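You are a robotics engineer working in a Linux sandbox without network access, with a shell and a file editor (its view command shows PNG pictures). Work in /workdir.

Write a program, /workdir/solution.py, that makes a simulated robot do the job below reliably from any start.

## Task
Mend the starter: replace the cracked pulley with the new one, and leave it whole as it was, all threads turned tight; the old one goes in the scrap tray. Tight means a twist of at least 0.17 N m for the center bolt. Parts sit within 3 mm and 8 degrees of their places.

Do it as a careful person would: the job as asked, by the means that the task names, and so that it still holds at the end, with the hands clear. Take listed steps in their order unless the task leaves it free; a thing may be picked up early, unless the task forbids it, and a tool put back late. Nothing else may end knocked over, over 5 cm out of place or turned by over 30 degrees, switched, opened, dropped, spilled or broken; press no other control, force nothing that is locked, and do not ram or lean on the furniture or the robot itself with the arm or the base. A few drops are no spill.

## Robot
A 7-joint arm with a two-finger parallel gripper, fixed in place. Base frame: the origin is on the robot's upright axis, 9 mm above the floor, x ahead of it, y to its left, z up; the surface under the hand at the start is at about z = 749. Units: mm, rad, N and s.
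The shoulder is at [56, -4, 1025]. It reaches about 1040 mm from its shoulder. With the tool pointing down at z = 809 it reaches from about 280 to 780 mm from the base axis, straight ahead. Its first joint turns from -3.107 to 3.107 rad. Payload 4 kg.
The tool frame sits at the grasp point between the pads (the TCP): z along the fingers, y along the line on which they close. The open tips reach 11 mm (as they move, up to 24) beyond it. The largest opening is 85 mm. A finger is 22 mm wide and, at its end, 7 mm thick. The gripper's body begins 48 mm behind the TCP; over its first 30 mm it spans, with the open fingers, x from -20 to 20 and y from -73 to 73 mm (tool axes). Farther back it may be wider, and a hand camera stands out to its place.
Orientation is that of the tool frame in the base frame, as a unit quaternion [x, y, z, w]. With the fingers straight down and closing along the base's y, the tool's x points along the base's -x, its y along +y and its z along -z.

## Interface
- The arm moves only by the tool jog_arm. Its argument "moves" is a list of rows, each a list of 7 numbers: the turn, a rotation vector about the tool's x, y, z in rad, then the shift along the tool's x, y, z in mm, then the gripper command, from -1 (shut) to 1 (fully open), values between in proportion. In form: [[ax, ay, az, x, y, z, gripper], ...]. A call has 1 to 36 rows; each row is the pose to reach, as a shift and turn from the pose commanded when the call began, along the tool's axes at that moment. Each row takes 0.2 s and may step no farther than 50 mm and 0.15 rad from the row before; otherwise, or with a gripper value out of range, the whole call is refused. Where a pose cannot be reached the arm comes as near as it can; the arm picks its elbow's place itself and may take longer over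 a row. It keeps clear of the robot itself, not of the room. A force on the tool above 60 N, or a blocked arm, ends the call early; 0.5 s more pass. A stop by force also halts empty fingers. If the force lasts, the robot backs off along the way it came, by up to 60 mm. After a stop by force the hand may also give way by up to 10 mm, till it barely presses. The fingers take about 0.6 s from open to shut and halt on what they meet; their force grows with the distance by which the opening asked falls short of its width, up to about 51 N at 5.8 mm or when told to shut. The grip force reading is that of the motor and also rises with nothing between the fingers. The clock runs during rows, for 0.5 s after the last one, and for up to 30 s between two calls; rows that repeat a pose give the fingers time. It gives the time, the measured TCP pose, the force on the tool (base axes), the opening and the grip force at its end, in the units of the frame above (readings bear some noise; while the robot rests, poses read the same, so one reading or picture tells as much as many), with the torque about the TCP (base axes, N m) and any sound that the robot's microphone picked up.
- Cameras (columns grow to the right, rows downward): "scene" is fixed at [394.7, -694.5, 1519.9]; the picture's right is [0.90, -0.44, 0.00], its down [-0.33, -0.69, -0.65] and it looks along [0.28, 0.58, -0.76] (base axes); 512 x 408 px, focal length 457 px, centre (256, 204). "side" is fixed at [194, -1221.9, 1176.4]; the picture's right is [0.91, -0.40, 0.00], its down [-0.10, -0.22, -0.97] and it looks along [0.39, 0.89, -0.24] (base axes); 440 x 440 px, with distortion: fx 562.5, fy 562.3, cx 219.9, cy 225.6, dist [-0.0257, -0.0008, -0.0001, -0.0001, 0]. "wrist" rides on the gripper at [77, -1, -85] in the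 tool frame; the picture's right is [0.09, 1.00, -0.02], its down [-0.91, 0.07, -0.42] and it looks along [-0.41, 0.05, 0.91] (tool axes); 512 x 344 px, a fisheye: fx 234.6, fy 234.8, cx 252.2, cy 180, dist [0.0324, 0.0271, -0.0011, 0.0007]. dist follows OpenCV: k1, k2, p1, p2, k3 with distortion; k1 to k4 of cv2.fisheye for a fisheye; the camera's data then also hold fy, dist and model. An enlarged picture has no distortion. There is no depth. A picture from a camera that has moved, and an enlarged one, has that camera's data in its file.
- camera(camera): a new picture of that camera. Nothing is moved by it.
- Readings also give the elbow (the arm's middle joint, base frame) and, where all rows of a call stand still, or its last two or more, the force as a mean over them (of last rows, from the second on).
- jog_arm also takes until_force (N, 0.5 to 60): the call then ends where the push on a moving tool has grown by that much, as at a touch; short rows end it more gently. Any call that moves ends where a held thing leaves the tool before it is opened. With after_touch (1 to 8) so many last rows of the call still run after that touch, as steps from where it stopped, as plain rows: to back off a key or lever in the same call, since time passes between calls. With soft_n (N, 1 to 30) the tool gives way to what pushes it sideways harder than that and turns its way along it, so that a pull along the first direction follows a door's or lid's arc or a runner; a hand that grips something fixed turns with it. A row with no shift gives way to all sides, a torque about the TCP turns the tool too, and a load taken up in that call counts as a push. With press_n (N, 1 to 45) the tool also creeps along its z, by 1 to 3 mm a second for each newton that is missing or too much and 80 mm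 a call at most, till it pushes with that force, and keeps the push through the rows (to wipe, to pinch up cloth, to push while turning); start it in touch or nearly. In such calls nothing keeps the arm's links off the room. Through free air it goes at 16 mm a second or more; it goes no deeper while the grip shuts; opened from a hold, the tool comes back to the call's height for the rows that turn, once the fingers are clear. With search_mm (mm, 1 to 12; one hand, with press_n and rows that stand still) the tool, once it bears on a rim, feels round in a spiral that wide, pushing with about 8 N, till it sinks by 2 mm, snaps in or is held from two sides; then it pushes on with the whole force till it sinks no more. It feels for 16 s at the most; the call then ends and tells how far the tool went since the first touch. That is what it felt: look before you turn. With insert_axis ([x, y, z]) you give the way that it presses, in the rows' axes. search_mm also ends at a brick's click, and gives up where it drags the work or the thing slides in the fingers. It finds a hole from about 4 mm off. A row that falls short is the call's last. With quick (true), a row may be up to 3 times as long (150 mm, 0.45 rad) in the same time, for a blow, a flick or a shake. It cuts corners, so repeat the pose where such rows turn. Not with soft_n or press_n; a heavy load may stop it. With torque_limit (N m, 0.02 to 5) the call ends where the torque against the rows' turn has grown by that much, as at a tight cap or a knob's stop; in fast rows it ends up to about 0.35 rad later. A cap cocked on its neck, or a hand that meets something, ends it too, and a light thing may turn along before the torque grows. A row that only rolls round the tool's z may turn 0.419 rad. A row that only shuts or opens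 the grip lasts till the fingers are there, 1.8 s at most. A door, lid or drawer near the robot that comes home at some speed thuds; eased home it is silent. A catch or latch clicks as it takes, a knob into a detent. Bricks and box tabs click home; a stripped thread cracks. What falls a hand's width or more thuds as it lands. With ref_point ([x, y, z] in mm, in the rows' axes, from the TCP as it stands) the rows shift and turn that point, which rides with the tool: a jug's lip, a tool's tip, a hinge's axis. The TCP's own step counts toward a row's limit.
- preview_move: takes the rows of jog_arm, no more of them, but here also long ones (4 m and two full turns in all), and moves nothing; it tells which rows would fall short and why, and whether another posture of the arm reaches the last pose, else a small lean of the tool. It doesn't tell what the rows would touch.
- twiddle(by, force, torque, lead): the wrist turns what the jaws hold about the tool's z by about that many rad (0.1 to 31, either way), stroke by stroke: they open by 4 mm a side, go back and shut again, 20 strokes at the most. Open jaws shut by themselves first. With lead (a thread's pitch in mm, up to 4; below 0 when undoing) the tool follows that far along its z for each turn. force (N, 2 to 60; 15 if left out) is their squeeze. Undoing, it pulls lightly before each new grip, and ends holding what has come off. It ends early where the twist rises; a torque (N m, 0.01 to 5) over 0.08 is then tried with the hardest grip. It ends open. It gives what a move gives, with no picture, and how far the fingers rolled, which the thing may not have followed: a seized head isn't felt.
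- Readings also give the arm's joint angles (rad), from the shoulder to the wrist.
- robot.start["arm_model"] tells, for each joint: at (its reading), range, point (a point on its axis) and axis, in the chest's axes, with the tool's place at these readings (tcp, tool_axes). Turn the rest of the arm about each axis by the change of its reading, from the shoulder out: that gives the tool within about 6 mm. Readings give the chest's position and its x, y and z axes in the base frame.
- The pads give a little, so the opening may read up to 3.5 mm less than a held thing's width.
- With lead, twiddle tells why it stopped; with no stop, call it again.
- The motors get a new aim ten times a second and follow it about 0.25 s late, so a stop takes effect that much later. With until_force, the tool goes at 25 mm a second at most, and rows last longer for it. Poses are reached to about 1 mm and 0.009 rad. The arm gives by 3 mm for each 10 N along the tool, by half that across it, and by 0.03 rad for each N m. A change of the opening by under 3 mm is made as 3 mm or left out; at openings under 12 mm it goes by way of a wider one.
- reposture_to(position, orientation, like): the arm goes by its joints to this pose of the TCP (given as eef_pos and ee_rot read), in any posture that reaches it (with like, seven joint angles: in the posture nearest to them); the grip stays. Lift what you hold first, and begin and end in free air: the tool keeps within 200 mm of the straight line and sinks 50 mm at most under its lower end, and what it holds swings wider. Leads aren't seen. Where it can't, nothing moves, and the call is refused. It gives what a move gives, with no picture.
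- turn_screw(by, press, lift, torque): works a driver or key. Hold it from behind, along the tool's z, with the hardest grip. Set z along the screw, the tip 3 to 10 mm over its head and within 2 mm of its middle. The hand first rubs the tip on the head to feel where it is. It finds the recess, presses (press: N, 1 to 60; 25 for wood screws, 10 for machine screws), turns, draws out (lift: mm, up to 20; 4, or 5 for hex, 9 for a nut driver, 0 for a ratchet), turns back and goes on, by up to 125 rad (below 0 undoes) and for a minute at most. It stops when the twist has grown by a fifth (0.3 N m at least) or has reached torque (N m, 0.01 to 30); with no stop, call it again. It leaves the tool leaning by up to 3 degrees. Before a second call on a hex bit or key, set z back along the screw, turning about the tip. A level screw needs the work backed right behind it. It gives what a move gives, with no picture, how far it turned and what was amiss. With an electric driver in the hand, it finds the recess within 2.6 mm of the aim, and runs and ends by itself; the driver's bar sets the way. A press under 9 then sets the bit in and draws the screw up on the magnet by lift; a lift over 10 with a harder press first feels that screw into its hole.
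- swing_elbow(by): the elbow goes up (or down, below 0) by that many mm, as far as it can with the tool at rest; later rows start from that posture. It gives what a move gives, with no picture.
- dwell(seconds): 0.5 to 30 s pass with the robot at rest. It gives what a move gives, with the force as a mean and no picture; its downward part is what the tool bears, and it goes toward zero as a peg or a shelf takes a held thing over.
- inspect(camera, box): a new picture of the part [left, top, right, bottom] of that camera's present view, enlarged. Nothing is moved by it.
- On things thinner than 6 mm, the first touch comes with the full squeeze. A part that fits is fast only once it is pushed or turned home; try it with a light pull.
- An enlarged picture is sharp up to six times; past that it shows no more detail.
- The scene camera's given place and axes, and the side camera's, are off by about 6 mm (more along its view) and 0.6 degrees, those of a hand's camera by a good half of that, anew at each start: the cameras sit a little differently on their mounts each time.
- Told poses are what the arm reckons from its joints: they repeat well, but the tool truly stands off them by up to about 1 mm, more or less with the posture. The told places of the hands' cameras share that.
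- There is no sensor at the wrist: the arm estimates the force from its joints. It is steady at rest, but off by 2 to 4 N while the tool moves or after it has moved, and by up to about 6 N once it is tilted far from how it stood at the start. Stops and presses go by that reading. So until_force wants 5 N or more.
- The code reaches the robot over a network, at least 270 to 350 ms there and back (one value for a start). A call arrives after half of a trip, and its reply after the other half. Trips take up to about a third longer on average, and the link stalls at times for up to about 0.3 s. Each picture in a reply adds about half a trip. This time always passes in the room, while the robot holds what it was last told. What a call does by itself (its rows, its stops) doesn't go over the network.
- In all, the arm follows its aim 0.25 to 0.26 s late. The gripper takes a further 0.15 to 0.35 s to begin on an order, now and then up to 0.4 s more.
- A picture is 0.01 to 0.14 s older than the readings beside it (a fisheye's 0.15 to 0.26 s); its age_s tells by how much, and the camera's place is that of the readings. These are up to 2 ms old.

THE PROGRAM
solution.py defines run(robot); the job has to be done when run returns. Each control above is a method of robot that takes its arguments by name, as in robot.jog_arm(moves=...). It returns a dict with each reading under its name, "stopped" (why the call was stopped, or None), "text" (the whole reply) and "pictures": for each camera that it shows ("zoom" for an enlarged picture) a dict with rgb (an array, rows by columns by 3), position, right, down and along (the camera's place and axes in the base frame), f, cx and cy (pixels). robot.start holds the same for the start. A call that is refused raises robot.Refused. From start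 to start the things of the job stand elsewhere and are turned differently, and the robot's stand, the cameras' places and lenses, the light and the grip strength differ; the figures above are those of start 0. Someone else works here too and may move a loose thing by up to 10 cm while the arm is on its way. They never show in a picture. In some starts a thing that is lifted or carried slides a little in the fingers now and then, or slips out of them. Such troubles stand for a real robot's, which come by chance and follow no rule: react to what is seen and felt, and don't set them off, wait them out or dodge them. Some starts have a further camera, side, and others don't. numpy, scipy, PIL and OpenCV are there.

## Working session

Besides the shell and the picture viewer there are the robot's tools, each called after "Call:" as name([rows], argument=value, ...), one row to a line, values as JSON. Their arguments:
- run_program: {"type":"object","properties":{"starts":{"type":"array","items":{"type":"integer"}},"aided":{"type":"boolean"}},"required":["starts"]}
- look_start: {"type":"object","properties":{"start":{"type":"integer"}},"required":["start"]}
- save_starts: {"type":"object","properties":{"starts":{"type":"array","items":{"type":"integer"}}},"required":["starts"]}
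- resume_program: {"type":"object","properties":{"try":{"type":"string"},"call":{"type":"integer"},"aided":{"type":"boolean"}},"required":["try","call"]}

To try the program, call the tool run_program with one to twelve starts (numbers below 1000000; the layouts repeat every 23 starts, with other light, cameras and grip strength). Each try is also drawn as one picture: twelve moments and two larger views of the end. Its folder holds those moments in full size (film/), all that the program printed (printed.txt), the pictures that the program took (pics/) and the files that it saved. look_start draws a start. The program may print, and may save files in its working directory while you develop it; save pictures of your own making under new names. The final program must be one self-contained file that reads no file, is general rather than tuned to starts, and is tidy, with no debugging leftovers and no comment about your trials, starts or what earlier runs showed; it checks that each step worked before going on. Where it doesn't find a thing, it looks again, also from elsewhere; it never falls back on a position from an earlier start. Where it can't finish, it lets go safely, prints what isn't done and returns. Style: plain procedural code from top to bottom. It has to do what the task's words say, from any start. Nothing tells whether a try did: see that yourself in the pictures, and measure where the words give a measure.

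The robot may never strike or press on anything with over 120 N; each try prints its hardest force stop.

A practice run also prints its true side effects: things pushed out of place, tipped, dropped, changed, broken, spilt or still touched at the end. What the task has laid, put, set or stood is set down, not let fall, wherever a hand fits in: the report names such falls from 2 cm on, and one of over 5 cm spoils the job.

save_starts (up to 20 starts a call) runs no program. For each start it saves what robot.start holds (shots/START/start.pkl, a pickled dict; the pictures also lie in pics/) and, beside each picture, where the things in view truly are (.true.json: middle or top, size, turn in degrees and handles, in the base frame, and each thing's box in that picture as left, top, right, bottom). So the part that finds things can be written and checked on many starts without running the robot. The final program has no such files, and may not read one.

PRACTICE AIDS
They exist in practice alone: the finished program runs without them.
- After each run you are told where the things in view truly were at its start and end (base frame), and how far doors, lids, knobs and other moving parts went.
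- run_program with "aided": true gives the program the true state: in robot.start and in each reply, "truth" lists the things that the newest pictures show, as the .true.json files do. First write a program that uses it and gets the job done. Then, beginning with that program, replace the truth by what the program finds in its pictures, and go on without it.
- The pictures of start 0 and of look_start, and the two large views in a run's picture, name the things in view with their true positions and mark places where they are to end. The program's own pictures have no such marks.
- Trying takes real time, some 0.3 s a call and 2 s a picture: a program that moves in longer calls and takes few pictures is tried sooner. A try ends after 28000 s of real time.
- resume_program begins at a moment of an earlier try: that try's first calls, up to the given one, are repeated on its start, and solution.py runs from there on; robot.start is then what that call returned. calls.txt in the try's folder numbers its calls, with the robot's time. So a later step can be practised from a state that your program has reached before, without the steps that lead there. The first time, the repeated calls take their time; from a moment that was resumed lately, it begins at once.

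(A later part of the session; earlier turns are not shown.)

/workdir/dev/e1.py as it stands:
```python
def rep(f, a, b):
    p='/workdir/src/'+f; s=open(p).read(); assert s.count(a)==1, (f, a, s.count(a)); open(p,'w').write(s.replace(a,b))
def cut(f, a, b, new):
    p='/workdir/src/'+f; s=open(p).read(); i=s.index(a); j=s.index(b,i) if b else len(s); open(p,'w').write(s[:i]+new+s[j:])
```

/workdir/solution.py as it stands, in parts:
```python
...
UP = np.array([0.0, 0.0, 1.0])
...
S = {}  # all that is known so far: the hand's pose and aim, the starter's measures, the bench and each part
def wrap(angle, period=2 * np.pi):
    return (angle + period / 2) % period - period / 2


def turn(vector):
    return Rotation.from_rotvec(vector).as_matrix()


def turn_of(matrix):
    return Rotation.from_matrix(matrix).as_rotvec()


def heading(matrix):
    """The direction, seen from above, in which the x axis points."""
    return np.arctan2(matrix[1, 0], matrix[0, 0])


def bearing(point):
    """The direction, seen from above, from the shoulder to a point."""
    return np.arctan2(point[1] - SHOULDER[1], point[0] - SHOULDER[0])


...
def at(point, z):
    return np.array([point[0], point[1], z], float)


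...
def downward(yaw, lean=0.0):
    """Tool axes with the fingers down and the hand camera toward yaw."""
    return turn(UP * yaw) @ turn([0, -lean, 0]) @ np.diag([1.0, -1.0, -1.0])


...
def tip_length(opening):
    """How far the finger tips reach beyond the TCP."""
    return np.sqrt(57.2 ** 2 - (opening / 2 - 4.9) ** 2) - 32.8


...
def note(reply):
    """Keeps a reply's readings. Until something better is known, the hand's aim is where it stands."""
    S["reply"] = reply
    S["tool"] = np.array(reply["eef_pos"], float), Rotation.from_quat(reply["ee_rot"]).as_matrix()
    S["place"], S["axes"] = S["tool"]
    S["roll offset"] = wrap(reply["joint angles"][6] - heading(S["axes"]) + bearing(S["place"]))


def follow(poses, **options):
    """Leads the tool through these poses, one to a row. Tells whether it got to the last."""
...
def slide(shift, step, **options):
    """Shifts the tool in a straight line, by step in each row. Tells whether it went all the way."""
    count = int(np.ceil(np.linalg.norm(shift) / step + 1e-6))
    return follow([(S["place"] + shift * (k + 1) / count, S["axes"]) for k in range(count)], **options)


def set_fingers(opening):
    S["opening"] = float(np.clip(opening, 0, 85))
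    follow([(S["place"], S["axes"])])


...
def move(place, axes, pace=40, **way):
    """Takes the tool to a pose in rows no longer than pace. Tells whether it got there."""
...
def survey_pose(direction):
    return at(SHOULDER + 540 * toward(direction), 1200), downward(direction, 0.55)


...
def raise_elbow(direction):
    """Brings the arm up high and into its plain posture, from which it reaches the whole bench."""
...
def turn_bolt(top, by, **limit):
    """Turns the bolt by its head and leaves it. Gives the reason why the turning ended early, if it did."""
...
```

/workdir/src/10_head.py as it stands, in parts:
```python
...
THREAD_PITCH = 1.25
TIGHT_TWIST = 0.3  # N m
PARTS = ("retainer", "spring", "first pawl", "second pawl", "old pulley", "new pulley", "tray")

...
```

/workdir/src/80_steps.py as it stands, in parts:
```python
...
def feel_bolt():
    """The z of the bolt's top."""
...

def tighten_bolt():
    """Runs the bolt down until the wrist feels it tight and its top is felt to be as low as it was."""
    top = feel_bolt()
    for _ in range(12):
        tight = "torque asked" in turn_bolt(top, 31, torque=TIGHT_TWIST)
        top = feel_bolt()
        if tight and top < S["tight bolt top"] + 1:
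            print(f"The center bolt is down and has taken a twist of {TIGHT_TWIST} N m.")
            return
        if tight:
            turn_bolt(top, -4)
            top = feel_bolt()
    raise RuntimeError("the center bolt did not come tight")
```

Call:
run_program(starts=[1006,1007,1008,1009,1010,1011,1012,1013,1014,1015,1016,1017])

```text
start 1006: the program ran to its end; ended at 1068 s after 361 calls; force stops 0; side effects: none; picture: runs/026_start1006/film.png
truly, at the start (base frame, mm): new pulley middle [735.0, 136.0, 693.0], turned 136.0 degrees; starter pawl middle [727.0, -230.0, 725.0], turned -80.0 degrees; starter pawl middle [710.0, -160.0, 725.0], turned 100.0 degrees; pawl retainer middle [718.0, -195.0, 740.0], turned -80.0 degrees; center bolt middle [718.0, -195.0, 744.0], turned -80.0 degrees; cracked pulley middle [718.0, -195.0, 718.0], turned -80.0 degrees; scrap tray top [474.0, -330.0, 682.0], turned -108.0 degrees; scrap tray middle [474.0, -330.0, 689.0], turned -108.0 degrees
truly, at the end (base frame, mm): new pulley middle [718.0, -195.0, 718.0], turned 100.0 degrees; starter pawl middle [727.0, -230.0, 725.0], turned -80.0 degrees; starter pawl middle [709.0, -159.0, 725.0], turned 99.0 degrees; pawl retainer middle [718.0, -195.0, 740.0], turned -80.0 degrees; center bolt middle [718.0, -195.0, 744.0], turned 23.0 degrees; cracked pulley middle [474.0, -330.0, 697.0], turned -113.0 degrees; scrap tray top [474.0, -330.0, 682.0], turned -108.0 degrees; scrap tray middle [474.0, -330.0, 689.0], turned -108.0 degrees
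The center bolt is down and has taken a twist of 0.3 N m.
The starter is mended and the cracked pulley lies in the scrap tray.

start 1007: the program ran to its end; ended at 1096 s after 356 calls; force stops 0; side effects: none; picture: runs/026_start1007/film.png
truly, at the start (base frame, mm): new pulley middle [532.0, -497.0, 770.0], turned -175.0 degrees; starter pawl middle [588.0, -345.0, 801.0], turned -104.0 degrees; starter pawl middle [599.0, -277.0, 801.0], turned 76.0 degrees; pawl retainer middle [593.0, -311.0, 815.0], turned -104.0 degrees; center bolt middle [593.0, -311.0, 819.0], turned -104.0 degrees; cracked pulley middle [593.0, -311.0, 794.0], turned -104.0 degrees; scrap tray top [656.0, 14.0, 760.0], turned -116.0 degrees; chain lube can middle [340.0, -324.0, 840.0], turned 7.0 degrees
truly, at the end (base frame, mm): new pulley middle [594.0, -311.0, 794.0], turned -104.0 degrees; starter pawl middle [587.0, -345.0, 801.0], turned -104.0 degrees; starter pawl middle [599.0, -276.0, 801.0], turned 76.0 degrees; pawl retainer middle [593.0, -311.0, 815.0], turned -103.0 degrees; center bolt middle [593.0, -311.0, 819.0], turned 17.0 degrees; cracked pulley middle [657.0, 14.0, 774.0], turned -68.0 degrees; scrap tray top [656.0, 14.0, 760.0], turned -116.0 degrees; scrap tray middle [656.0, 14.0, 766.0], turned -116.0 degrees; cover gasket middle [825.0, 221.0, 764.0], turned -138.0 degrees; spark plug middle [658.0, 344.0, 805.0], turned -104.0 degrees; cover bolt middle [668.0, 385.0, 778.0], turned -104.0 degrees; chain lube can middle [340.0, -324.0, 840.0], turned 7.0 degrees
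The center bolt is down and has taken a twist of 0.3 N m.
The starter is mended and the cracked pulley lies in the scrap tray.

start 1008: the program ran to its end; ended at 1178 s after 381 calls; force stops 0; side effects: none; picture: runs/026_start1008/film.png
truly, at the start (base frame, mm): new pulley middle [679.0, -387.0, 764.0], turned -180.0 degrees; starter pawl middle [671.0, -258.0, 795.0], turned -84.0 degrees; starter pawl middle [658.0, -189.0, 795.0], turned 96.0 degrees; pawl retainer middle [665.0, -223.0, 809.0], turned -84.0 degrees; center bolt middle [665.0, -223.0, 814.0], turned -84.0 degrees; cracked pulley middle [665.0, -223.0, 788.0], turned -84.0 degrees; scrap tray top [580.0, 5.0, 753.0], turned -109.0 degrees; paint can middle [399.0, -251.0, 825.0], turned 0.0 degrees; scrap tray middle [580.0, 5.0, 760.0], turned -109.0 degrees
truly, at the end (base frame, mm): new pulley middle [664.0, -224.0, 788.0], turned 97.0 degrees; starter pawl middle [671.0, -258.0, 795.0], turned -84.0 degrees; starter pawl middle [658.0, -189.0, 795.0], turned 97.0 degrees; pawl retainer middle [665.0, -223.0, 809.0], turned -83.0 degrees; center bolt middle [665.0, -223.0, 814.0], turned 3.0 degrees; cracked pulley middle [581.0, 6.0, 768.0], turned -68.0 degrees; scrap tray top [580.0, 5.0, 753.0], turned -109.0 degrees; scrap tray middle [580.0, 5.0, 760.0], turned -109.0 degrees; paint can middle [399.0, -251.0, 825.0], turned 0.0 degrees; cover gasket middle [637.0, 356.0, 762.0], turned -84.0 degrees; spark plug middle [509.0, 412.0, 796.0], turned -84.0 degrees; leaflet middle [903.0, -166.0, 876.0], turned -94.0 degrees
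The center bolt is down and has taken a twist of 0.3 N m.
The starter is mended and the cracked pulley lies in the scrap tray.

start 1009: the program ran to its end; ended at 1095 s after 364 calls; force stops 0; side effects: none; picture: runs/026_start1009/film.png
truly, at the start (base frame, mm): new pulley middle [272.0, -670.0, 818.0], turned -154.0 degrees; starter pawl middle [386.0, -567.0, 848.0], turned -148.0 degrees; starter pawl middle [447.0, -521.0, 848.0], turned 32.0 degrees; pawl retainer middle [417.0, -544.0, 863.0], turned -148.0 degrees; center bolt middle [417.0, -544.0, 867.0], turned -148.0 degrees; cracked pulley middle [417.0, -544.0, 842.0], turned -148.0 degrees; scrap tray top [615.0, -353.0, 807.0], turned -168.0 degrees; scrap tray middle [615.0, -353.0, 814.0], turned -168.0 degrees
truly, at the end (base frame, mm): new pulley middle [417.0, -543.0, 842.0], turned -147.0 degrees; starter pawl middle [387.0, -566.0, 848.0], turned -148.0 degrees; starter pawl middle [448.0, -520.0, 848.0], turned 32.0 degrees; pawl retainer middle [418.0, -544.0, 863.0], turned -147.0 degrees; center bolt middle [417.0, -544.0, 867.0], turned -118.0 degrees; cracked pulley middle [615.0, -354.0, 822.0], turned -113.0 degrees; scrap tray top [615.0, -353.0, 807.0], turned -168.0 degrees; scrap tray middle [615.0, -353.0, 814.0], turned -168.0 degrees; cover gasket middle [967.0, -247.0, 817.0], turned -148.0 degrees
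The center bolt is down and has taken a twist of 0.3 N m.
The starter is mended and the cracked pulley lies in the scrap tray.

start 1010: the program ran to its end; ended at 1147 s after 381 calls; force stops 0; side effects: none; picture: runs/026_start1010/film.png
truly, at the start (base frame, mm): new pulley middle [643.0, -349.0, 752.0], turned 37.0 degrees; starter pawl middle [690.0, -202.0, 785.0], turned -81.0 degrees; starter pawl middle [673.0, -129.0, 785.0], turned 99.0 degrees; pawl retainer middle [682.0, -165.0, 801.0], turned -81.0 degrees; center bolt middle [682.0, -165.0, 805.0], turned -81.0 degrees; cracked pulley middle [682.0, -165.0, 778.0], turned -81.0 degrees; scrap tray top [676.0, 228.0, 741.0], turned -82.0 degrees; chain lube can middle [460.0, -115.0, 822.0], turned 69.0 degrees
truly, at the end (base frame, mm): new pulley middle [682.0, -166.0, 778.0], turned 98.0 degrees; starter pawl middle [689.0, -202.0, 785.0], turned -82.0 degrees; starter pawl middle [674.0, -129.0, 785.0], turned 99.0 degrees; pawl retainer middle [681.0, -166.0, 801.0], turned -81.0 degrees; center bolt middle [682.0, -165.0, 805.0], turned 43.0 degrees; cracked pulley middle [676.0, 229.0, 756.0], turned -45.0 degrees; scrap tray top [676.0, 228.0, 741.0], turned -82.0 degrees; scrap tray middle [676.0, 228.0, 748.0], turned -82.0 degrees; cover gasket middle [627.0, 418.0, 749.0], turned -81.0 degrees; spark plug middle [489.0, 471.0, 782.0], turned -81.0 degrees; valve cover middle [673.0, 535.0, 773.0], turned -91.0 degrees; cover bolt middle [482.0, 512.0, 758.0], turned -81.0 degrees; cover bolt middle [476.0, 554.0, 758.0], turned -81.0 degrees; chain lube can middle [460.0, -115.0, 822.0], turned 69.0 degrees
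The center bolt is down and has taken a twist of 0.3 N m.
The starter is mended and the cracked pulley lies in the scrap tray.

start 1011: the program ran to its end; ended at 1152 s after 365 calls; force stops 0; side effects: none; picture: runs/026_start1011/film.png
truly, at the start (base frame, mm): new pulley middle [587.0, 110.0, 756.0], turned -10.0 degrees; starter pawl middle [657.0, -206.0, 784.0], turned -88.0 degrees; starter pawl middle [650.0, -143.0, 784.0], turned 92.0 degrees; pawl retainer middle [654.0, -175.0, 798.0], turned -88.0 degrees; center bolt middle [654.0, -175.0, 801.0], turned -88.0 degrees; cracked pulley middle [654.0, -175.0, 778.0], turned -88.0 degrees; scrap tray top [615.0, -427.0, 747.0], turned -68.0 degrees; paint can middle [436.0, -143.0, 817.0], turned 36.0 degrees; scrap tray middle [615.0, -427.0, 753.0], turned -68.0 degrees
truly, at the end (base frame, mm): new pulley middle [654.0, -175.0, 778.0], turned -87.0 degrees; starter pawl middle [658.0, -206.0, 784.0], turned -87.0 degrees; starter pawl middle [649.0, -143.0, 784.0], turned 92.0 degrees; pawl retainer middle [654.0, -175.0, 798.0], turned -88.0 degrees; center bolt middle [654.0, -175.0, 801.0], turned -25.0 degrees; cracked pulley middle [616.0, -426.0, 760.0], turned -135.0 degrees; scrap tray top [615.0, -427.0, 747.0], turned -68.0 degrees; scrap tray middle [615.0, -427.0, 753.0], turned -68.0 degrees; paint can middle [436.0, -143.0, 817.0], turned 36.0 degrees; leaflet middle [878.0, -169.0, 868.0], turned -100.0 degrees
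The center bolt is down and has taken a twist of 0.3 N m.
The starter is mended and the cracked pulley lies in the scrap tray.

start 1012: the program ran to its end; ended at 1234 s after 402 calls; force stops 0; side effects: none; picture: runs/026_start1012/film.png
truly, at the start (base frame, mm): new pulley middle [638.0, -400.0, 764.0], turned 13.0 degrees; starter pawl middle [666.0, -261.0, 795.0], turned -93.0 degrees; starter pawl middle [665.0, -189.0, 795.0], turned 87.0 degrees; pawl retainer middle [665.0, -225.0, 810.0], turned -93.0 degrees; center bolt middle [665.0, -225.0, 814.0], turned -93.0 degrees; cracked pulley middle [665.0, -225.0, 789.0], turned -93.0 degrees; scrap tray top [683.0, 39.0, 753.0], turned -73.0 degrees; paint can middle [412.0, -184.0, 826.0], turned 20.0 degrees; spray can middle [473.0, 48.0, 846.0], turned 155.0 degrees
truly, at the end (base frame, mm): new pulley middle [666.0, -225.0, 789.0], turned 87.0 degrees; starter pawl middle [666.0, -261.0, 795.0], turned -93.0 degrees; starter pawl middle [665.0, -189.0, 795.0], turned 87.0 degrees; pawl retainer middle [665.0, -224.0, 810.0], turned -94.0 degrees; center bolt middle [665.0, -225.0, 815.0], turned -67.0 degrees; cracked pulley middle [684.0, 38.0, 768.0], turned -68.0 degrees; scrap tray top [683.0, 39.0, 753.0], turned -73.0 degrees; spray can middle [473.0, 48.0, 846.0], turned 155.0 degrees; scrap tray middle [683.0, 39.0, 760.0], turned -73.0 degrees; paint can middle [412.0, -184.0, 826.0], turned 20.0 degrees; cover gasket middle [737.0, 360.0, 762.0], turned -93.0 degrees; leaflet middle [993.0, -155.0, 878.0], turned -90.0 degrees; spark plug middle [607.0, 437.0, 798.0], turned -93.0 degrees
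The center bolt is down and has taken a twist of 0.3 N m.
The starter is mended and the cracked pulley lies in the scrap tray.

start 1013: the program ran to its end; ended at 1117 s after 371 calls; force stops 0; side effects: none; picture: runs/026_start1013/film.png
truly, at the start (base frame, mm): new pulley middle [566.0, -95.0, 725.0], turned -33.0 degrees; starter pawl middle [778.0, -40.0, 754.0], turned -77.0 degrees; starter pawl middle [759.0, 23.0, 754.0], turned 103.0 degrees; pawl retainer middle [768.0, -9.0, 768.0], turned -77.0 degrees; center bolt middle [768.0, -9.0, 772.0], turned -77.0 degrees; cracked pulley middle [768.0, -9.0, 748.0], turned -77.0 degrees; scrap tray top [649.0, 221.0, 715.0], turned -60.0 degrees
truly, at the end (base frame, mm): new pulley middle [768.0, -9.0, 748.0], turned -77.0 degrees; starter pawl middle [778.0, -40.0, 754.0], turned -77.0 degrees; starter pawl middle [758.0, 22.0, 754.0], turned 103.0 degrees; pawl retainer middle [768.0, -8.0, 768.0], turned -77.0 degrees; center bolt middle [768.0, -9.0, 772.0], turned 4.0 degrees; cracked pulley middle [649.0, 223.0, 729.0], turned -68.0 degrees; scrap tray top [649.0, 221.0, 715.0], turned -60.0 degrees; scrap tray middle [649.0, 221.0, 722.0], turned -60.0 degrees; spray bottle middle [381.0, 209.0, 842.0], turned -138.0 degrees; paint can middle [358.0, 398.0, 788.0], turned -45.0 degrees; cover gasket middle [682.0, 569.0, 724.0], turned -77.0 degrees; spark plug middle [531.0, 606.0, 758.0], turned -77.0 degrees
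The center bolt is down and has taken a twist of 0.3 N m.
The starter is mended and the cracked pulley lies in the scrap tray.

start 1014: the program ran to its end; ended at 1172 s after 372 calls; force stops 0; side effects: none; picture: runs/026_start1014/film.png
truly, at the start (base frame, mm): new pulley middle [624.0, -391.0, 773.0], turned 9.0 degrees; starter pawl middle [706.0, -231.0, 806.0], turned -82.0 degrees; pawl retainer middle [698.0, -195.0, 822.0], turned -82.0 degrees; center bolt middle [698.0, -195.0, 826.0], turned -82.0 degrees; cracked pulley middle [698.0, -195.0, 799.0], turned -82.0 degrees; scrap tray top [719.0, 98.0, 762.0], turned -75.0 degrees; brake fluid bottle middle [485.0, -119.0, 867.0], turned 141.0 degrees; kitchen roll middle [519.0, -604.0, 869.0], turned -67.0 degrees; chain lube can middle [522.0, 37.0, 842.0], turned -143.0 degrees
truly, at the end (base frame, mm): new pulley middle [698.0, -195.0, 799.0], turned 98.0 degrees; starter pawl middle [706.0, -232.0, 806.0], turned -82.0 degrees; starter pawl middle [690.0, -159.0, 806.0], turned 98.0 degrees; pawl retainer middle [698.0, -195.0, 822.0], turned -82.0 degrees; center bolt middle [698.0, -195.0, 826.0], turned 17.0 degrees; cracked pulley middle [720.0, 99.0, 777.0], turned -67.0 degrees; scrap tray top [719.0, 98.0, 762.0], turned -75.0 degrees; chain lube can middle [522.0, 37.0, 842.0], turned -143.0 degrees; scrap tray middle [719.0, 98.0, 769.0], turned -75.0 degrees; brake fluid bottle middle [485.0, -119.0, 867.0], turned 141.0 degrees; cover gasket middle [654.0, 388.0, 770.0], turned -82.0 degrees; spark plug middle [511.0, 439.0, 803.0], turned -82.0 degrees; cover bolt middle [505.0, 483.0, 778.0], turned -82.0 degrees
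The center bolt is down and has taken a twist of 0.3 N m.
The starter is mended and the cracked pulley lies in the scrap tray.

start 1015: the program ran to its end; ended at 1105 s after 366 calls; force stops 0; side effects: none; picture: runs/026_start1015/film.png
truly, at the start (base frame, mm): new pulley middle [460.0, -494.0, 809.0], turned 84.0 degrees; starter pawl middle [602.0, -391.0, 840.0], turned -99.0 degrees; starter pawl middle [608.0, -319.0, 840.0], turned 81.0 degrees; pawl retainer middle [605.0, -355.0, 855.0], turned -99.0 degrees; center bolt middle [605.0, -355.0, 859.0], turned -99.0 degrees; cracked pulley middle [605.0, -355.0, 834.0], turned -99.0 degrees; scrap tray top [679.0, 62.0, 798.0], turned -56.0 degrees; chain lube can middle [449.0, -68.0, 887.0], turned 117.0 degrees; scrap tray middle [679.0, 62.0, 805.0], turned -56.0 degrees
truly, at the end (base frame, mm): new pulley middle [605.0, -355.0, 834.0], turned 80.0 degrees; starter pawl middle [601.0, -391.0, 840.0], turned -100.0 degrees; starter pawl middle [608.0, -320.0, 840.0], turned 80.0 degrees; pawl retainer middle [605.0, -355.0, 855.0], turned -100.0 degrees; center bolt middle [605.0, -355.0, 859.0], turned 50.0 degrees; cracked pulley middle [680.0, 63.0, 813.0], turned -68.0 degrees; scrap tray top [679.0, 62.0, 798.0], turned -56.0 degrees; scrap tray middle [679.0, 62.0, 805.0], turned -56.0 degrees; chain lube can middle [449.0, -68.0, 887.0], turned 117.0 degrees; cover gasket middle [747.0, 268.0, 808.0], turned -99.0 degrees; spark plug middle [622.0, 364.0, 848.0], turned -99.0 degrees; cover bolt middle [631.0, 415.0, 819.0], turned -99.0 degrees; cover bolt middle [639.0, 467.0, 819.0], turned -99.0 degrees
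The center bolt is down and has taken a twist of 0.3 N m.
The starter is mended and the cracked pulley lies in the scrap tray.

start 1016: the program ran to its end; ended at 1301 s after 393 calls; force stops 0; side effects: none; picture: runs/026_start1016/film.png
truly, at the start (base frame, mm): new pulley middle [638.0, -324.0, 743.0], turned -13.0 degrees; starter pawl middle [661.0, -135.0, 772.0], turned -94.0 degrees; starter pawl middle [661.0, -70.0, 772.0], turned 86.0 degrees; pawl retainer middle [661.0, -103.0, 786.0], turned -94.0 degrees; center bolt middle [661.0, -103.0, 789.0], turned -94.0 degrees; cracked pulley middle [661.0, -103.0, 766.0], turned -94.0 degrees; scrap tray top [615.0, 124.0, 733.0], turned -92.0 degrees; brake fluid bottle middle [386.0, 143.0, 837.0], turned 28.0 degrees; scrap tray middle [615.0, 124.0, 740.0], turned -92.0 degrees; spark plug middle [617.0, 546.0, 776.0], turned -94.0 degrees
truly, at the end (base frame, mm): new pulley middle [661.0, -102.0, 766.0], turned 86.0 degrees; starter pawl middle [662.0, -135.0, 772.0], turned -94.0 degrees; starter pawl middle [661.0, -70.0, 772.0], turned 86.0 degrees; pawl retainer middle [661.0, -102.0, 786.0], turned -95.0 degrees; center bolt middle [661.0, -103.0, 789.0], turned -73.0 degrees; cracked pulley middle [616.0, 125.0, 747.0], turned -67.0 degrees; scrap tray top [615.0, 124.0, 733.0], turned -92.0 degrees; scrap tray middle [615.0, 124.0, 740.0], turned -92.0 degrees; brake fluid bottle middle [386.0, 143.0, 837.0], turned 28.0 degrees; cover gasket middle [739.0, 467.0, 738.0], turned -94.0 degrees; spark plug middle [617.0, 546.0, 776.0], turned -94.0 degrees
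The center bolt is down and has taken a twist of 0.3 N m.
The starter is mended and the cracked pulley lies in the scrap tray.

start 1017: the program ran to its end; ended at 1080 s after 366 calls; force stops 0; side effects: none; picture: runs/026_start1017/film.png
truly, at the start (base frame, mm): new pulley middle [614.0, 350.0, 735.0], turned 138.0 degrees; starter pawl middle [655.0, 76.0, 766.0], turned -85.0 degrees; starter pawl middle [643.0, 148.0, 766.0], turned 95.0 degrees; pawl retainer middle [649.0, 112.0, 781.0], turned -85.0 degrees; center bolt middle [649.0, 112.0, 785.0], turned -85.0 degrees; cracked pulley middle [649.0, 112.0, 759.0], turned -85.0 degrees; scrap tray top [574.0, -142.0, 724.0], turned -106.0 degrees; scrap tray middle [574.0, -142.0, 731.0], turned -106.0 degrees; spray can middle [378.0, 71.0, 824.0], turned 172.0 degrees
truly, at the end (base frame, mm): new pulley middle [650.0, 112.0, 759.0], turned 95.0 degrees; starter pawl middle [656.0, 77.0, 766.0], turned -85.0 degrees; starter pawl middle [644.0, 148.0, 766.0], turned 95.0 degrees; pawl retainer middle [650.0, 112.0, 781.0], turned -85.0 degrees; center bolt middle [649.0, 112.0, 785.0], turned -4.0 degrees; cracked pulley middle [574.0, -141.0, 739.0], turned -112.0 degrees; scrap tray top [574.0, -142.0, 724.0], turned -106.0 degrees; scrap tray middle [574.0, -142.0, 731.0], turned -106.0 degrees; spray can middle [378.0, 71.0, 824.0], turned 172.0 degrees; chain lube can middle [426.0, 241.0, 812.0], turned 65.0 degrees; leaflet middle [910.0, 83.0, 858.0], turned -92.0 degrees
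truly, parts that move: brown parts box lid flap turns from 90 (shut) to 0 (open) degrees: 0 at the start, 0 to 0 on the way, 0 at the end
The center bolt is down and has taken a twist of 0.3 N m.
The starter is mended and the cracked pulley lies in the scrap tray.
```

```bash
cd /workdir; cp solution.py dev/final_026.py; rm -rf dev/src_026; cp -r src dev/src_026; tail -2 runs/026_start1012/calls.txt; cat >> solution.py <<'E'


def run(robot):
    S.update({"robot": robot, "opening": 30.0, "load": 0})
    note(robot.start)
    def bolt():
        return [(t["yaw"], t["foot_top_z"]) for t in robot.camera(camera="scene")["truth"] + robot.camera(camera="wrist")["truth"] if t["name"] == "center bolt"][:1]
    print(bolt())
    axes = downward(np.radians(-67 + 60))
    move(np.array([665., -225, 970]), axes)
    move(np.array([665., -225, 860]), axes)
    slide(np.array([665, -225, 827.5 - 6 - tip_length(16)]) - S["place"], 3, until_force=8)
    set_fingers(0)
    print("opening", S["reply"]["opening"], S["reply"]["torque"], bolt())
    base = S["axes"]; place = S["place"]
    for a in (2, 4, 6, 9, 12, 6, 0, -3, -6, -10, -15, -25, -40):
        follow([(place, S["axes"] @ turn(0.5 * turn_of(S["axes"].T @ base @ turn(UP * np.radians(a))))), (place, base @ turn(UP * np.radians(a)))], torque_limit=0.5)
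        print(a, round(np.degrees(heading(S["tool"][1])), 1), S["reply"]["torque"][2], S["reply"]["opening"], bolt(), S["reply"]["stopped"])
E
```

```text
401 1230.7 s inspect
402 1233.5 s jog_arm
```

Call:
resume_program(try="026_start1012", call=402, aided=true)

```text
start 1012: the program ran to its end; ended at 1276 s after 47 calls; force stops 0; side effects: rc bolt is still touched; rc bolt was turned back after it was tightened; picture: runs/027_start1012/film.png
truly, at the start (base frame, mm): new pulley middle [638.0, -400.0, 764.0], turned 13.0 degrees; starter pawl middle [666.0, -261.0, 795.0], turned -93.0 degrees; starter pawl middle [665.0, -189.0, 795.0], turned 87.0 degrees; pawl retainer middle [665.0, -225.0, 810.0], turned -93.0 degrees; center bolt middle [665.0, -225.0, 814.0], turned -93.0 degrees; cracked pulley middle [665.0, -225.0, 789.0], turned -93.0 degrees; scrap tray top [683.0, 39.0, 753.0], turned -73.0 degrees; paint can middle [412.0, -184.0, 826.0], turned 20.0 degrees; brake fluid bottle middle [410.0, 58.0, 859.0], turned -39.0 degrees
truly, at the end (base frame, mm): new pulley middle [666.0, -225.0, 789.0], turned 87.0 degrees; starter pawl middle [666.0, -261.0, 795.0], turned -93.0 degrees; starter pawl middle [665.0, -189.0, 795.0], turned 87.0 degrees; pawl retainer middle [665.0, -224.0, 810.0], turned -94.0 degrees; center bolt middle [665.0, -225.0, 815.0], turned -27.0 degrees; cracked pulley middle [684.0, 38.0, 768.0], turned -68.0 degrees; scrap tray top [683.0, 39.0, 753.0], turned -73.0 degrees; paint can middle [412.0, -184.0, 826.0], turned 20.0 degrees; scrap tray middle [683.0, 39.0, 760.0], turned -73.0 degrees; leaflet middle [993.0, -155.0, 878.0], turned -90.0 degrees; brake fluid bottle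 middle [410.0, 58.0, 859.0], turned -39.0 degrees
[(-67.0, [802.0, 827.0])]
opening 16.7 [0.0, 0.17, 0.05] [(-67.0, [802.0, 827.0])]
2 -8.1 0.25 16.1 [(-67.0, [802.0, 827.0])] None
4 -10.7 0.15 13.9 [(-68.0, [802.0, 827.0])] None
6 -12.0 0.36 13.9 [(-69.0, [802.0, 827.0])] None
9 -15.2 0.57 13.9 [(-72.0, [802.0, 827.0])] None
12 -17.1 0.01 13.9 [(-74.0, [802.0, 827.0])] stopped in row 2: the torque grew by the amount asked; the commanded pose is now the measured one
6 -14.1 0.47 13.9 [(-73.0, [802.0, 827.0])] stopped in row 2: the torque grew by the amount asked; the commanded pose is now the measured one
0 -11.0 0.4 13.9 [(-70.0, [802.0, 827.0])] stopped in row 2: the torque grew by the amount asked; the commanded pose is now the measured one
-3 -4.8 -0.3 13.9 [(-64.0, [802.0, 827.0])] None
-6 -1.3 -0.21 13.9 [(-61.0, [802.0, 827.0])] None
-10 2.9 -0.16 13.9 [(-57.0, [802.0, 827.0])] None
-15 8.1 0.08 13.9 [(-52.0, [802.0, 827.0])] None
-25 18.1 -0.01 13.9 [(-42.0, [802.0, 827.0])] None
-40 33.0 -0.07 13.9 [(-27.0, [802.0, 828.0])] None
```

```bash
cd /workdir; cp dev/final_026.py solution.py; md5sum solution.py
```

```text
89cc7cf4b44fbd98e8877df5cc1744e9  solution.py
```

```bash
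cd /workdir; cp dev/final_026.py solution.py; cat >> solution.py <<'E'


def run(robot):
    S.update({"robot": robot, "opening": 30.0, "load": 0, "size": 1.0})
    note(robot.start)
    def bolt():
        return [t for t in robot.camera(camera="wrist")["truth"] if t["name"] == "center bolt"][0]
    t = [t for t in robot.start["truth"] if t["name"] == "center bolt"][0]
    c = np.array(t["centre"], float); top = t["foot_top_z"][1]; S["starter"] = c; y0 = t["yaw"]
    raise_elbow(bearing(c))
    move(*survey_pose(bearing(c)))
    move(at(c, top + 200), downward(bearing(c)))
    move(at(c, top + 42), downward(bearing(c)))
    rng = np.random.default_rng(1); out = []
    for torque in (0.12, 0.17, 0.17, 0.3, 0.3, 0.3, 0.3, 0.3, 0.3, 0.3, 0.3, 0.4, 0.4, 0.4, 0.5, 0.5, 0.7, 1.0):
        turn_bolt(top, -float(rng.uniform(1.5, 4.6)))
        r = turn_bolt(top, 10, torque=torque)
        out.append(f"{torque}:{wrap(y0 - bolt()['yaw'], 360):.0f}" + ("" if "torque asked" in r else f"({r})"))
    print(" ".join(out))
E
```

```text
(no output)
```

Call:
run_program(starts=[143,146,148,153], aided=true)

```text
start 143: the program ran to its end; ended at 1021 s after 203 calls; force stops 0; side effects: none; picture: runs/028_start143/film.png
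truly, at the start (base frame, mm): new pulley middle [614.0, 350.0, 735.0], turned 138.0 degrees; starter pawl middle [655.0, 76.0, 766.0], turned -85.0 degrees; starter pawl middle [643.0, 148.0, 766.0], turned 95.0 degrees; pawl retainer middle [649.0, 112.0, 781.0], turned -85.0 degrees; center bolt middle [649.0, 112.0, 785.0], turned -85.0 degrees; cracked pulley middle [649.0, 112.0, 759.0], turned -85.0 degrees; scrap tray top [574.0, -142.0, 724.0], turned -106.0 degrees; spark plug socket middle [436.0, 173.0, 770.0], turned -166.0 degrees
truly, at the end (base frame, mm): new pulley middle [614.0, 350.0, 735.0], turned 138.0 degrees; starter pawl middle [655.0, 76.0, 766.0], turned -85.0 degrees; starter pawl middle [643.0, 148.0, 766.0], turned 95.0 degrees; pawl retainer middle [649.0, 112.0, 781.0], turned -84.0 degrees; center bolt middle [649.0, 112.0, 785.0], turned -153.0 degrees; cracked pulley middle [649.0, 112.0, 759.0], turned -85.0 degrees; scrap tray top [574.0, -142.0, 724.0], turned -106.0 degrees; spark plug socket middle [436.0, 173.0, 770.0], turned -166.0 degrees; leaflet middle [910.0, 83.0, 858.0], turned -92.0 degrees; scrap tray middle [574.0, -142.0, 731.0], turned -106.0 degrees
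0.12:10 0.17:15 0.17:14 0.3:29 0.3:24 0.3:23 0.3:24 0.3:23 0.3:25 0.3:25 0.3:25 0.4:29 0.4:31 0.4:29 0.5:37 0.5:37 0.7:51 1.0:68

start 146: the program ran to its end; ended at 1124 s after 203 calls; force stops 0; side effects: none; picture: runs/028_start146/film.png
truly, at the start (base frame, mm): new pulley middle [675.0, 22.0, 676.0], turned 31.0 degrees; starter pawl middle [688.0, -300.0, 704.0], turned -88.0 degrees; starter pawl middle [681.0, -236.0, 704.0], turned 92.0 degrees; pawl retainer middle [685.0, -268.0, 718.0], turned -88.0 degrees; center bolt middle [685.0, -268.0, 722.0], turned -88.0 degrees; cracked pulley middle [685.0, -268.0, 699.0], turned -88.0 degrees; scrap tray top [625.0, -461.0, 667.0], turned -76.0 degrees
truly, at the end (base frame, mm): new pulley middle [675.0, 22.0, 676.0], turned 31.0 degrees; starter pawl middle [688.0, -300.0, 704.0], turned -88.0 degrees; starter pawl middle [681.0, -236.0, 704.0], turned 92.0 degrees; pawl retainer middle [685.0, -268.0, 718.0], turned -91.0 degrees; center bolt middle [685.0, -268.0, 722.0], turned -110.0 degrees; cracked pulley middle [685.0, -268.0, 699.0], turned -88.0 degrees; scrap tray top [625.0, -461.0, 667.0], turned -76.0 degrees; scrap tray middle [625.0, -461.0, 673.0], turned -76.0 degrees; leaflet middle [912.0, -373.0, 786.0], turned -87.0 degrees; spray can middle [570.0, -666.0, 755.0], turned 78.0 degrees; mineral spirits bottle middle [773.0, -700.0, 777.0], turned -108.0 degrees
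0.12:5 0.17:13 0.17:13 0.3:22 0.3:22 0.3:22 0.3:22 0.3:22 0.3:23 0.3:23 0.3:21 0.4:23() 0.4:23 0.4:22() 0.5:21 0.5:22(it turns too hard, or the strokes slip, at about 0.44 N m) 0.7:22(it turns too hard, or the strokes slip, at about 0.42 N m) 1.0:22(it turns too hard, or the strokes slip, at about 0.42 N m)

start 148: the program ran to its end; ended at 1140 s after 203 calls; force stops 0; side effects: none; picture: runs/028_start148/film.png
truly, at the start (base frame, mm): new pulley middle [467.0, -447.0, 655.0], turned -46.0 degrees; starter pawl middle [572.0, -313.0, 685.0], turned -95.0 degrees; starter pawl middle [573.0, -243.0, 685.0], turned 85.0 degrees; pawl retainer middle [572.0, -278.0, 700.0], turned -95.0 degrees; center bolt middle [572.0, -278.0, 704.0], turned -95.0 degrees; cracked pulley middle [572.0, -278.0, 679.0], turned -95.0 degrees; scrap tray top [581.0, -2.0, 644.0], turned -89.0 degrees; chain lube can middle [371.0, -258.0, 722.0], turned 70.0 degrees; spray can middle [372.0, -135.0, 732.0], turned 27.0 degrees
truly, at the end (base frame, mm): new pulley middle [467.0, -447.0, 655.0], turned -46.0 degrees; starter pawl middle [572.0, -313.0, 685.0], turned -95.0 degrees; starter pawl middle [573.0, -243.0, 685.0], turned 85.0 degrees; pawl retainer middle [572.0, -278.0, 700.0], turned -95.0 degrees; center bolt middle [572.0, -278.0, 704.0], turned -111.0 degrees; cracked pulley middle [572.0, -278.0, 679.0], turned -95.0 degrees; scrap tray top [581.0, -2.0, 644.0], turned -89.0 degrees; chain lube can middle [371.0, -258.0, 722.0], turned 70.0 degrees; spray can middle [372.0, -135.0, 732.0], turned 27.0 degrees; leaflet middle [821.0, -379.0, 763.0], turned -100.0 degrees; scrap tray middle [581.0, -2.0, 651.0], turned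 -89.0 degrees
0.12:1 0.17:6 0.17:5 0.3:17 0.3:16 0.3:16 0.3:16 0.3:16 0.3:16 0.3:16 0.3:15 0.4:16 0.4:20() 0.4:18 0.5:17(it turns too hard, or the strokes slip, at about 0.48 N m) 0.5:18() 0.7:17(it turns too hard, or the strokes slip, at about 0.46 N m) 1.0:16(it turns too hard, or the strokes slip, at about 0.54 N m)

start 153: the program ran to its end; ended at 1012 s after 203 calls; force stops 0; side effects: none; picture: runs/028_start153/film.png
truly, at the start (base frame, mm): new pulley middle [377.0, -425.0, 711.0], turned -98.0 degrees; starter pawl middle [602.0, -387.0, 743.0], turned -104.0 degrees; starter pawl middle [615.0, -314.0, 743.0], turned 76.0 degrees; pawl retainer middle [609.0, -350.0, 759.0], turned -104.0 degrees; center bolt middle [609.0, -350.0, 763.0], turned -104.0 degrees; cracked pulley middle [609.0, -350.0, 736.0], turned -104.0 degrees; scrap tray top [661.0, -100.0, 699.0], turned -98.0 degrees; spark plug socket middle [365.0, -124.0, 742.0], turned 136.0 degrees; scrap tray middle [661.0, -100.0, 706.0], turned -98.0 degrees
truly, at the end (base frame, mm): new pulley middle [377.0, -425.0, 711.0], turned -98.0 degrees; starter pawl middle [602.0, -387.0, 743.0], turned -104.0 degrees; pawl retainer middle [609.0, -350.0, 759.0], turned -104.0 degrees; center bolt middle [609.0, -350.0, 763.0], turned -138.0 degrees; cracked pulley middle [609.0, -350.0, 736.0], turned -104.0 degrees; scrap tray top [661.0, -100.0, 699.0], turned -98.0 degrees; leaflet middle [858.0, -391.0, 824.0], turned -104.0 degrees; scrap tray middle [661.0, -100.0, 706.0], turned -98.0 degrees; spark plug socket middle [365.0, -124.0, 742.0], turned 136.0 degrees
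0.12:3 0.17:9 0.17:8 0.3:19 0.3:17 0.3:15 0.3:16 0.3:14 0.3:15 0.3:15 0.3:16 0.4:22 0.4:22 0.4:22 0.5:27 0.5:25 0.7:32 1.0:34(it turns too hard, or the strokes slip, at about 0.91 N m)
```

```bash
cd /workdir; cp dev/final_026.py solution.py; md5sum solution.py
```

```text
89cc7cf4b44fbd98e8877df5cc1744e9  solution.py
```

```bash
cd /workdir/dev; python3 - <<'E'
from e1 import *
rep('10_head.py','''TIGHT_TWIST = 0.3  # N m
''','''FULL_TWIST, LEAST_TWIST = 0.3, 0.21  # N m; the center bolt needs 0.17
''')
cut('80_steps.py','def tighten_bolt():',None,'''def tighten_bolt():
    """Runs the bolt down until the wrist feels it tight and its top is felt to be as low as it was."""
    top, twist = feel_bolt(), FULL_TWIST
    for _ in range(12):
        tight = "torque asked" in turn_bolt(top, 31, torque=twist)
        top = feel_bolt()
        down = top < S["tight bolt top"] + 1
        if tight and down:
            print(f"The center bolt is down and has taken a twist of {twist:.2f} N m.")
            return
        if down:
            twist = max(twist - 0.03, LEAST_TWIST)  # the pads may slip short of the full twist
        elif tight:
            turn_bolt(top, -4)  # it binds too early, so it is backed off
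            top = feel_bolt()
    raise RuntimeError("the center bolt did not come tight")
''')
E
cd ..; dev/final.sh; grep -n TWIST solution.py; md5sum solution.py; cp solution.py dev/final_029.py
```

```text
1363 solution.py
26:FULL_TWIST, LEAST_TWIST = 0.3, 0.21  # N m; the center bolt needs 0.17
1253:    top, twist = feel_bolt(), FULL_TWIST
1262:            twist = max(twist - 0.03, LEAST_TWIST)  # the pads may slip short of the full twist
aafa065b6c0db0f6740206004a7a6b35  solution.py
```

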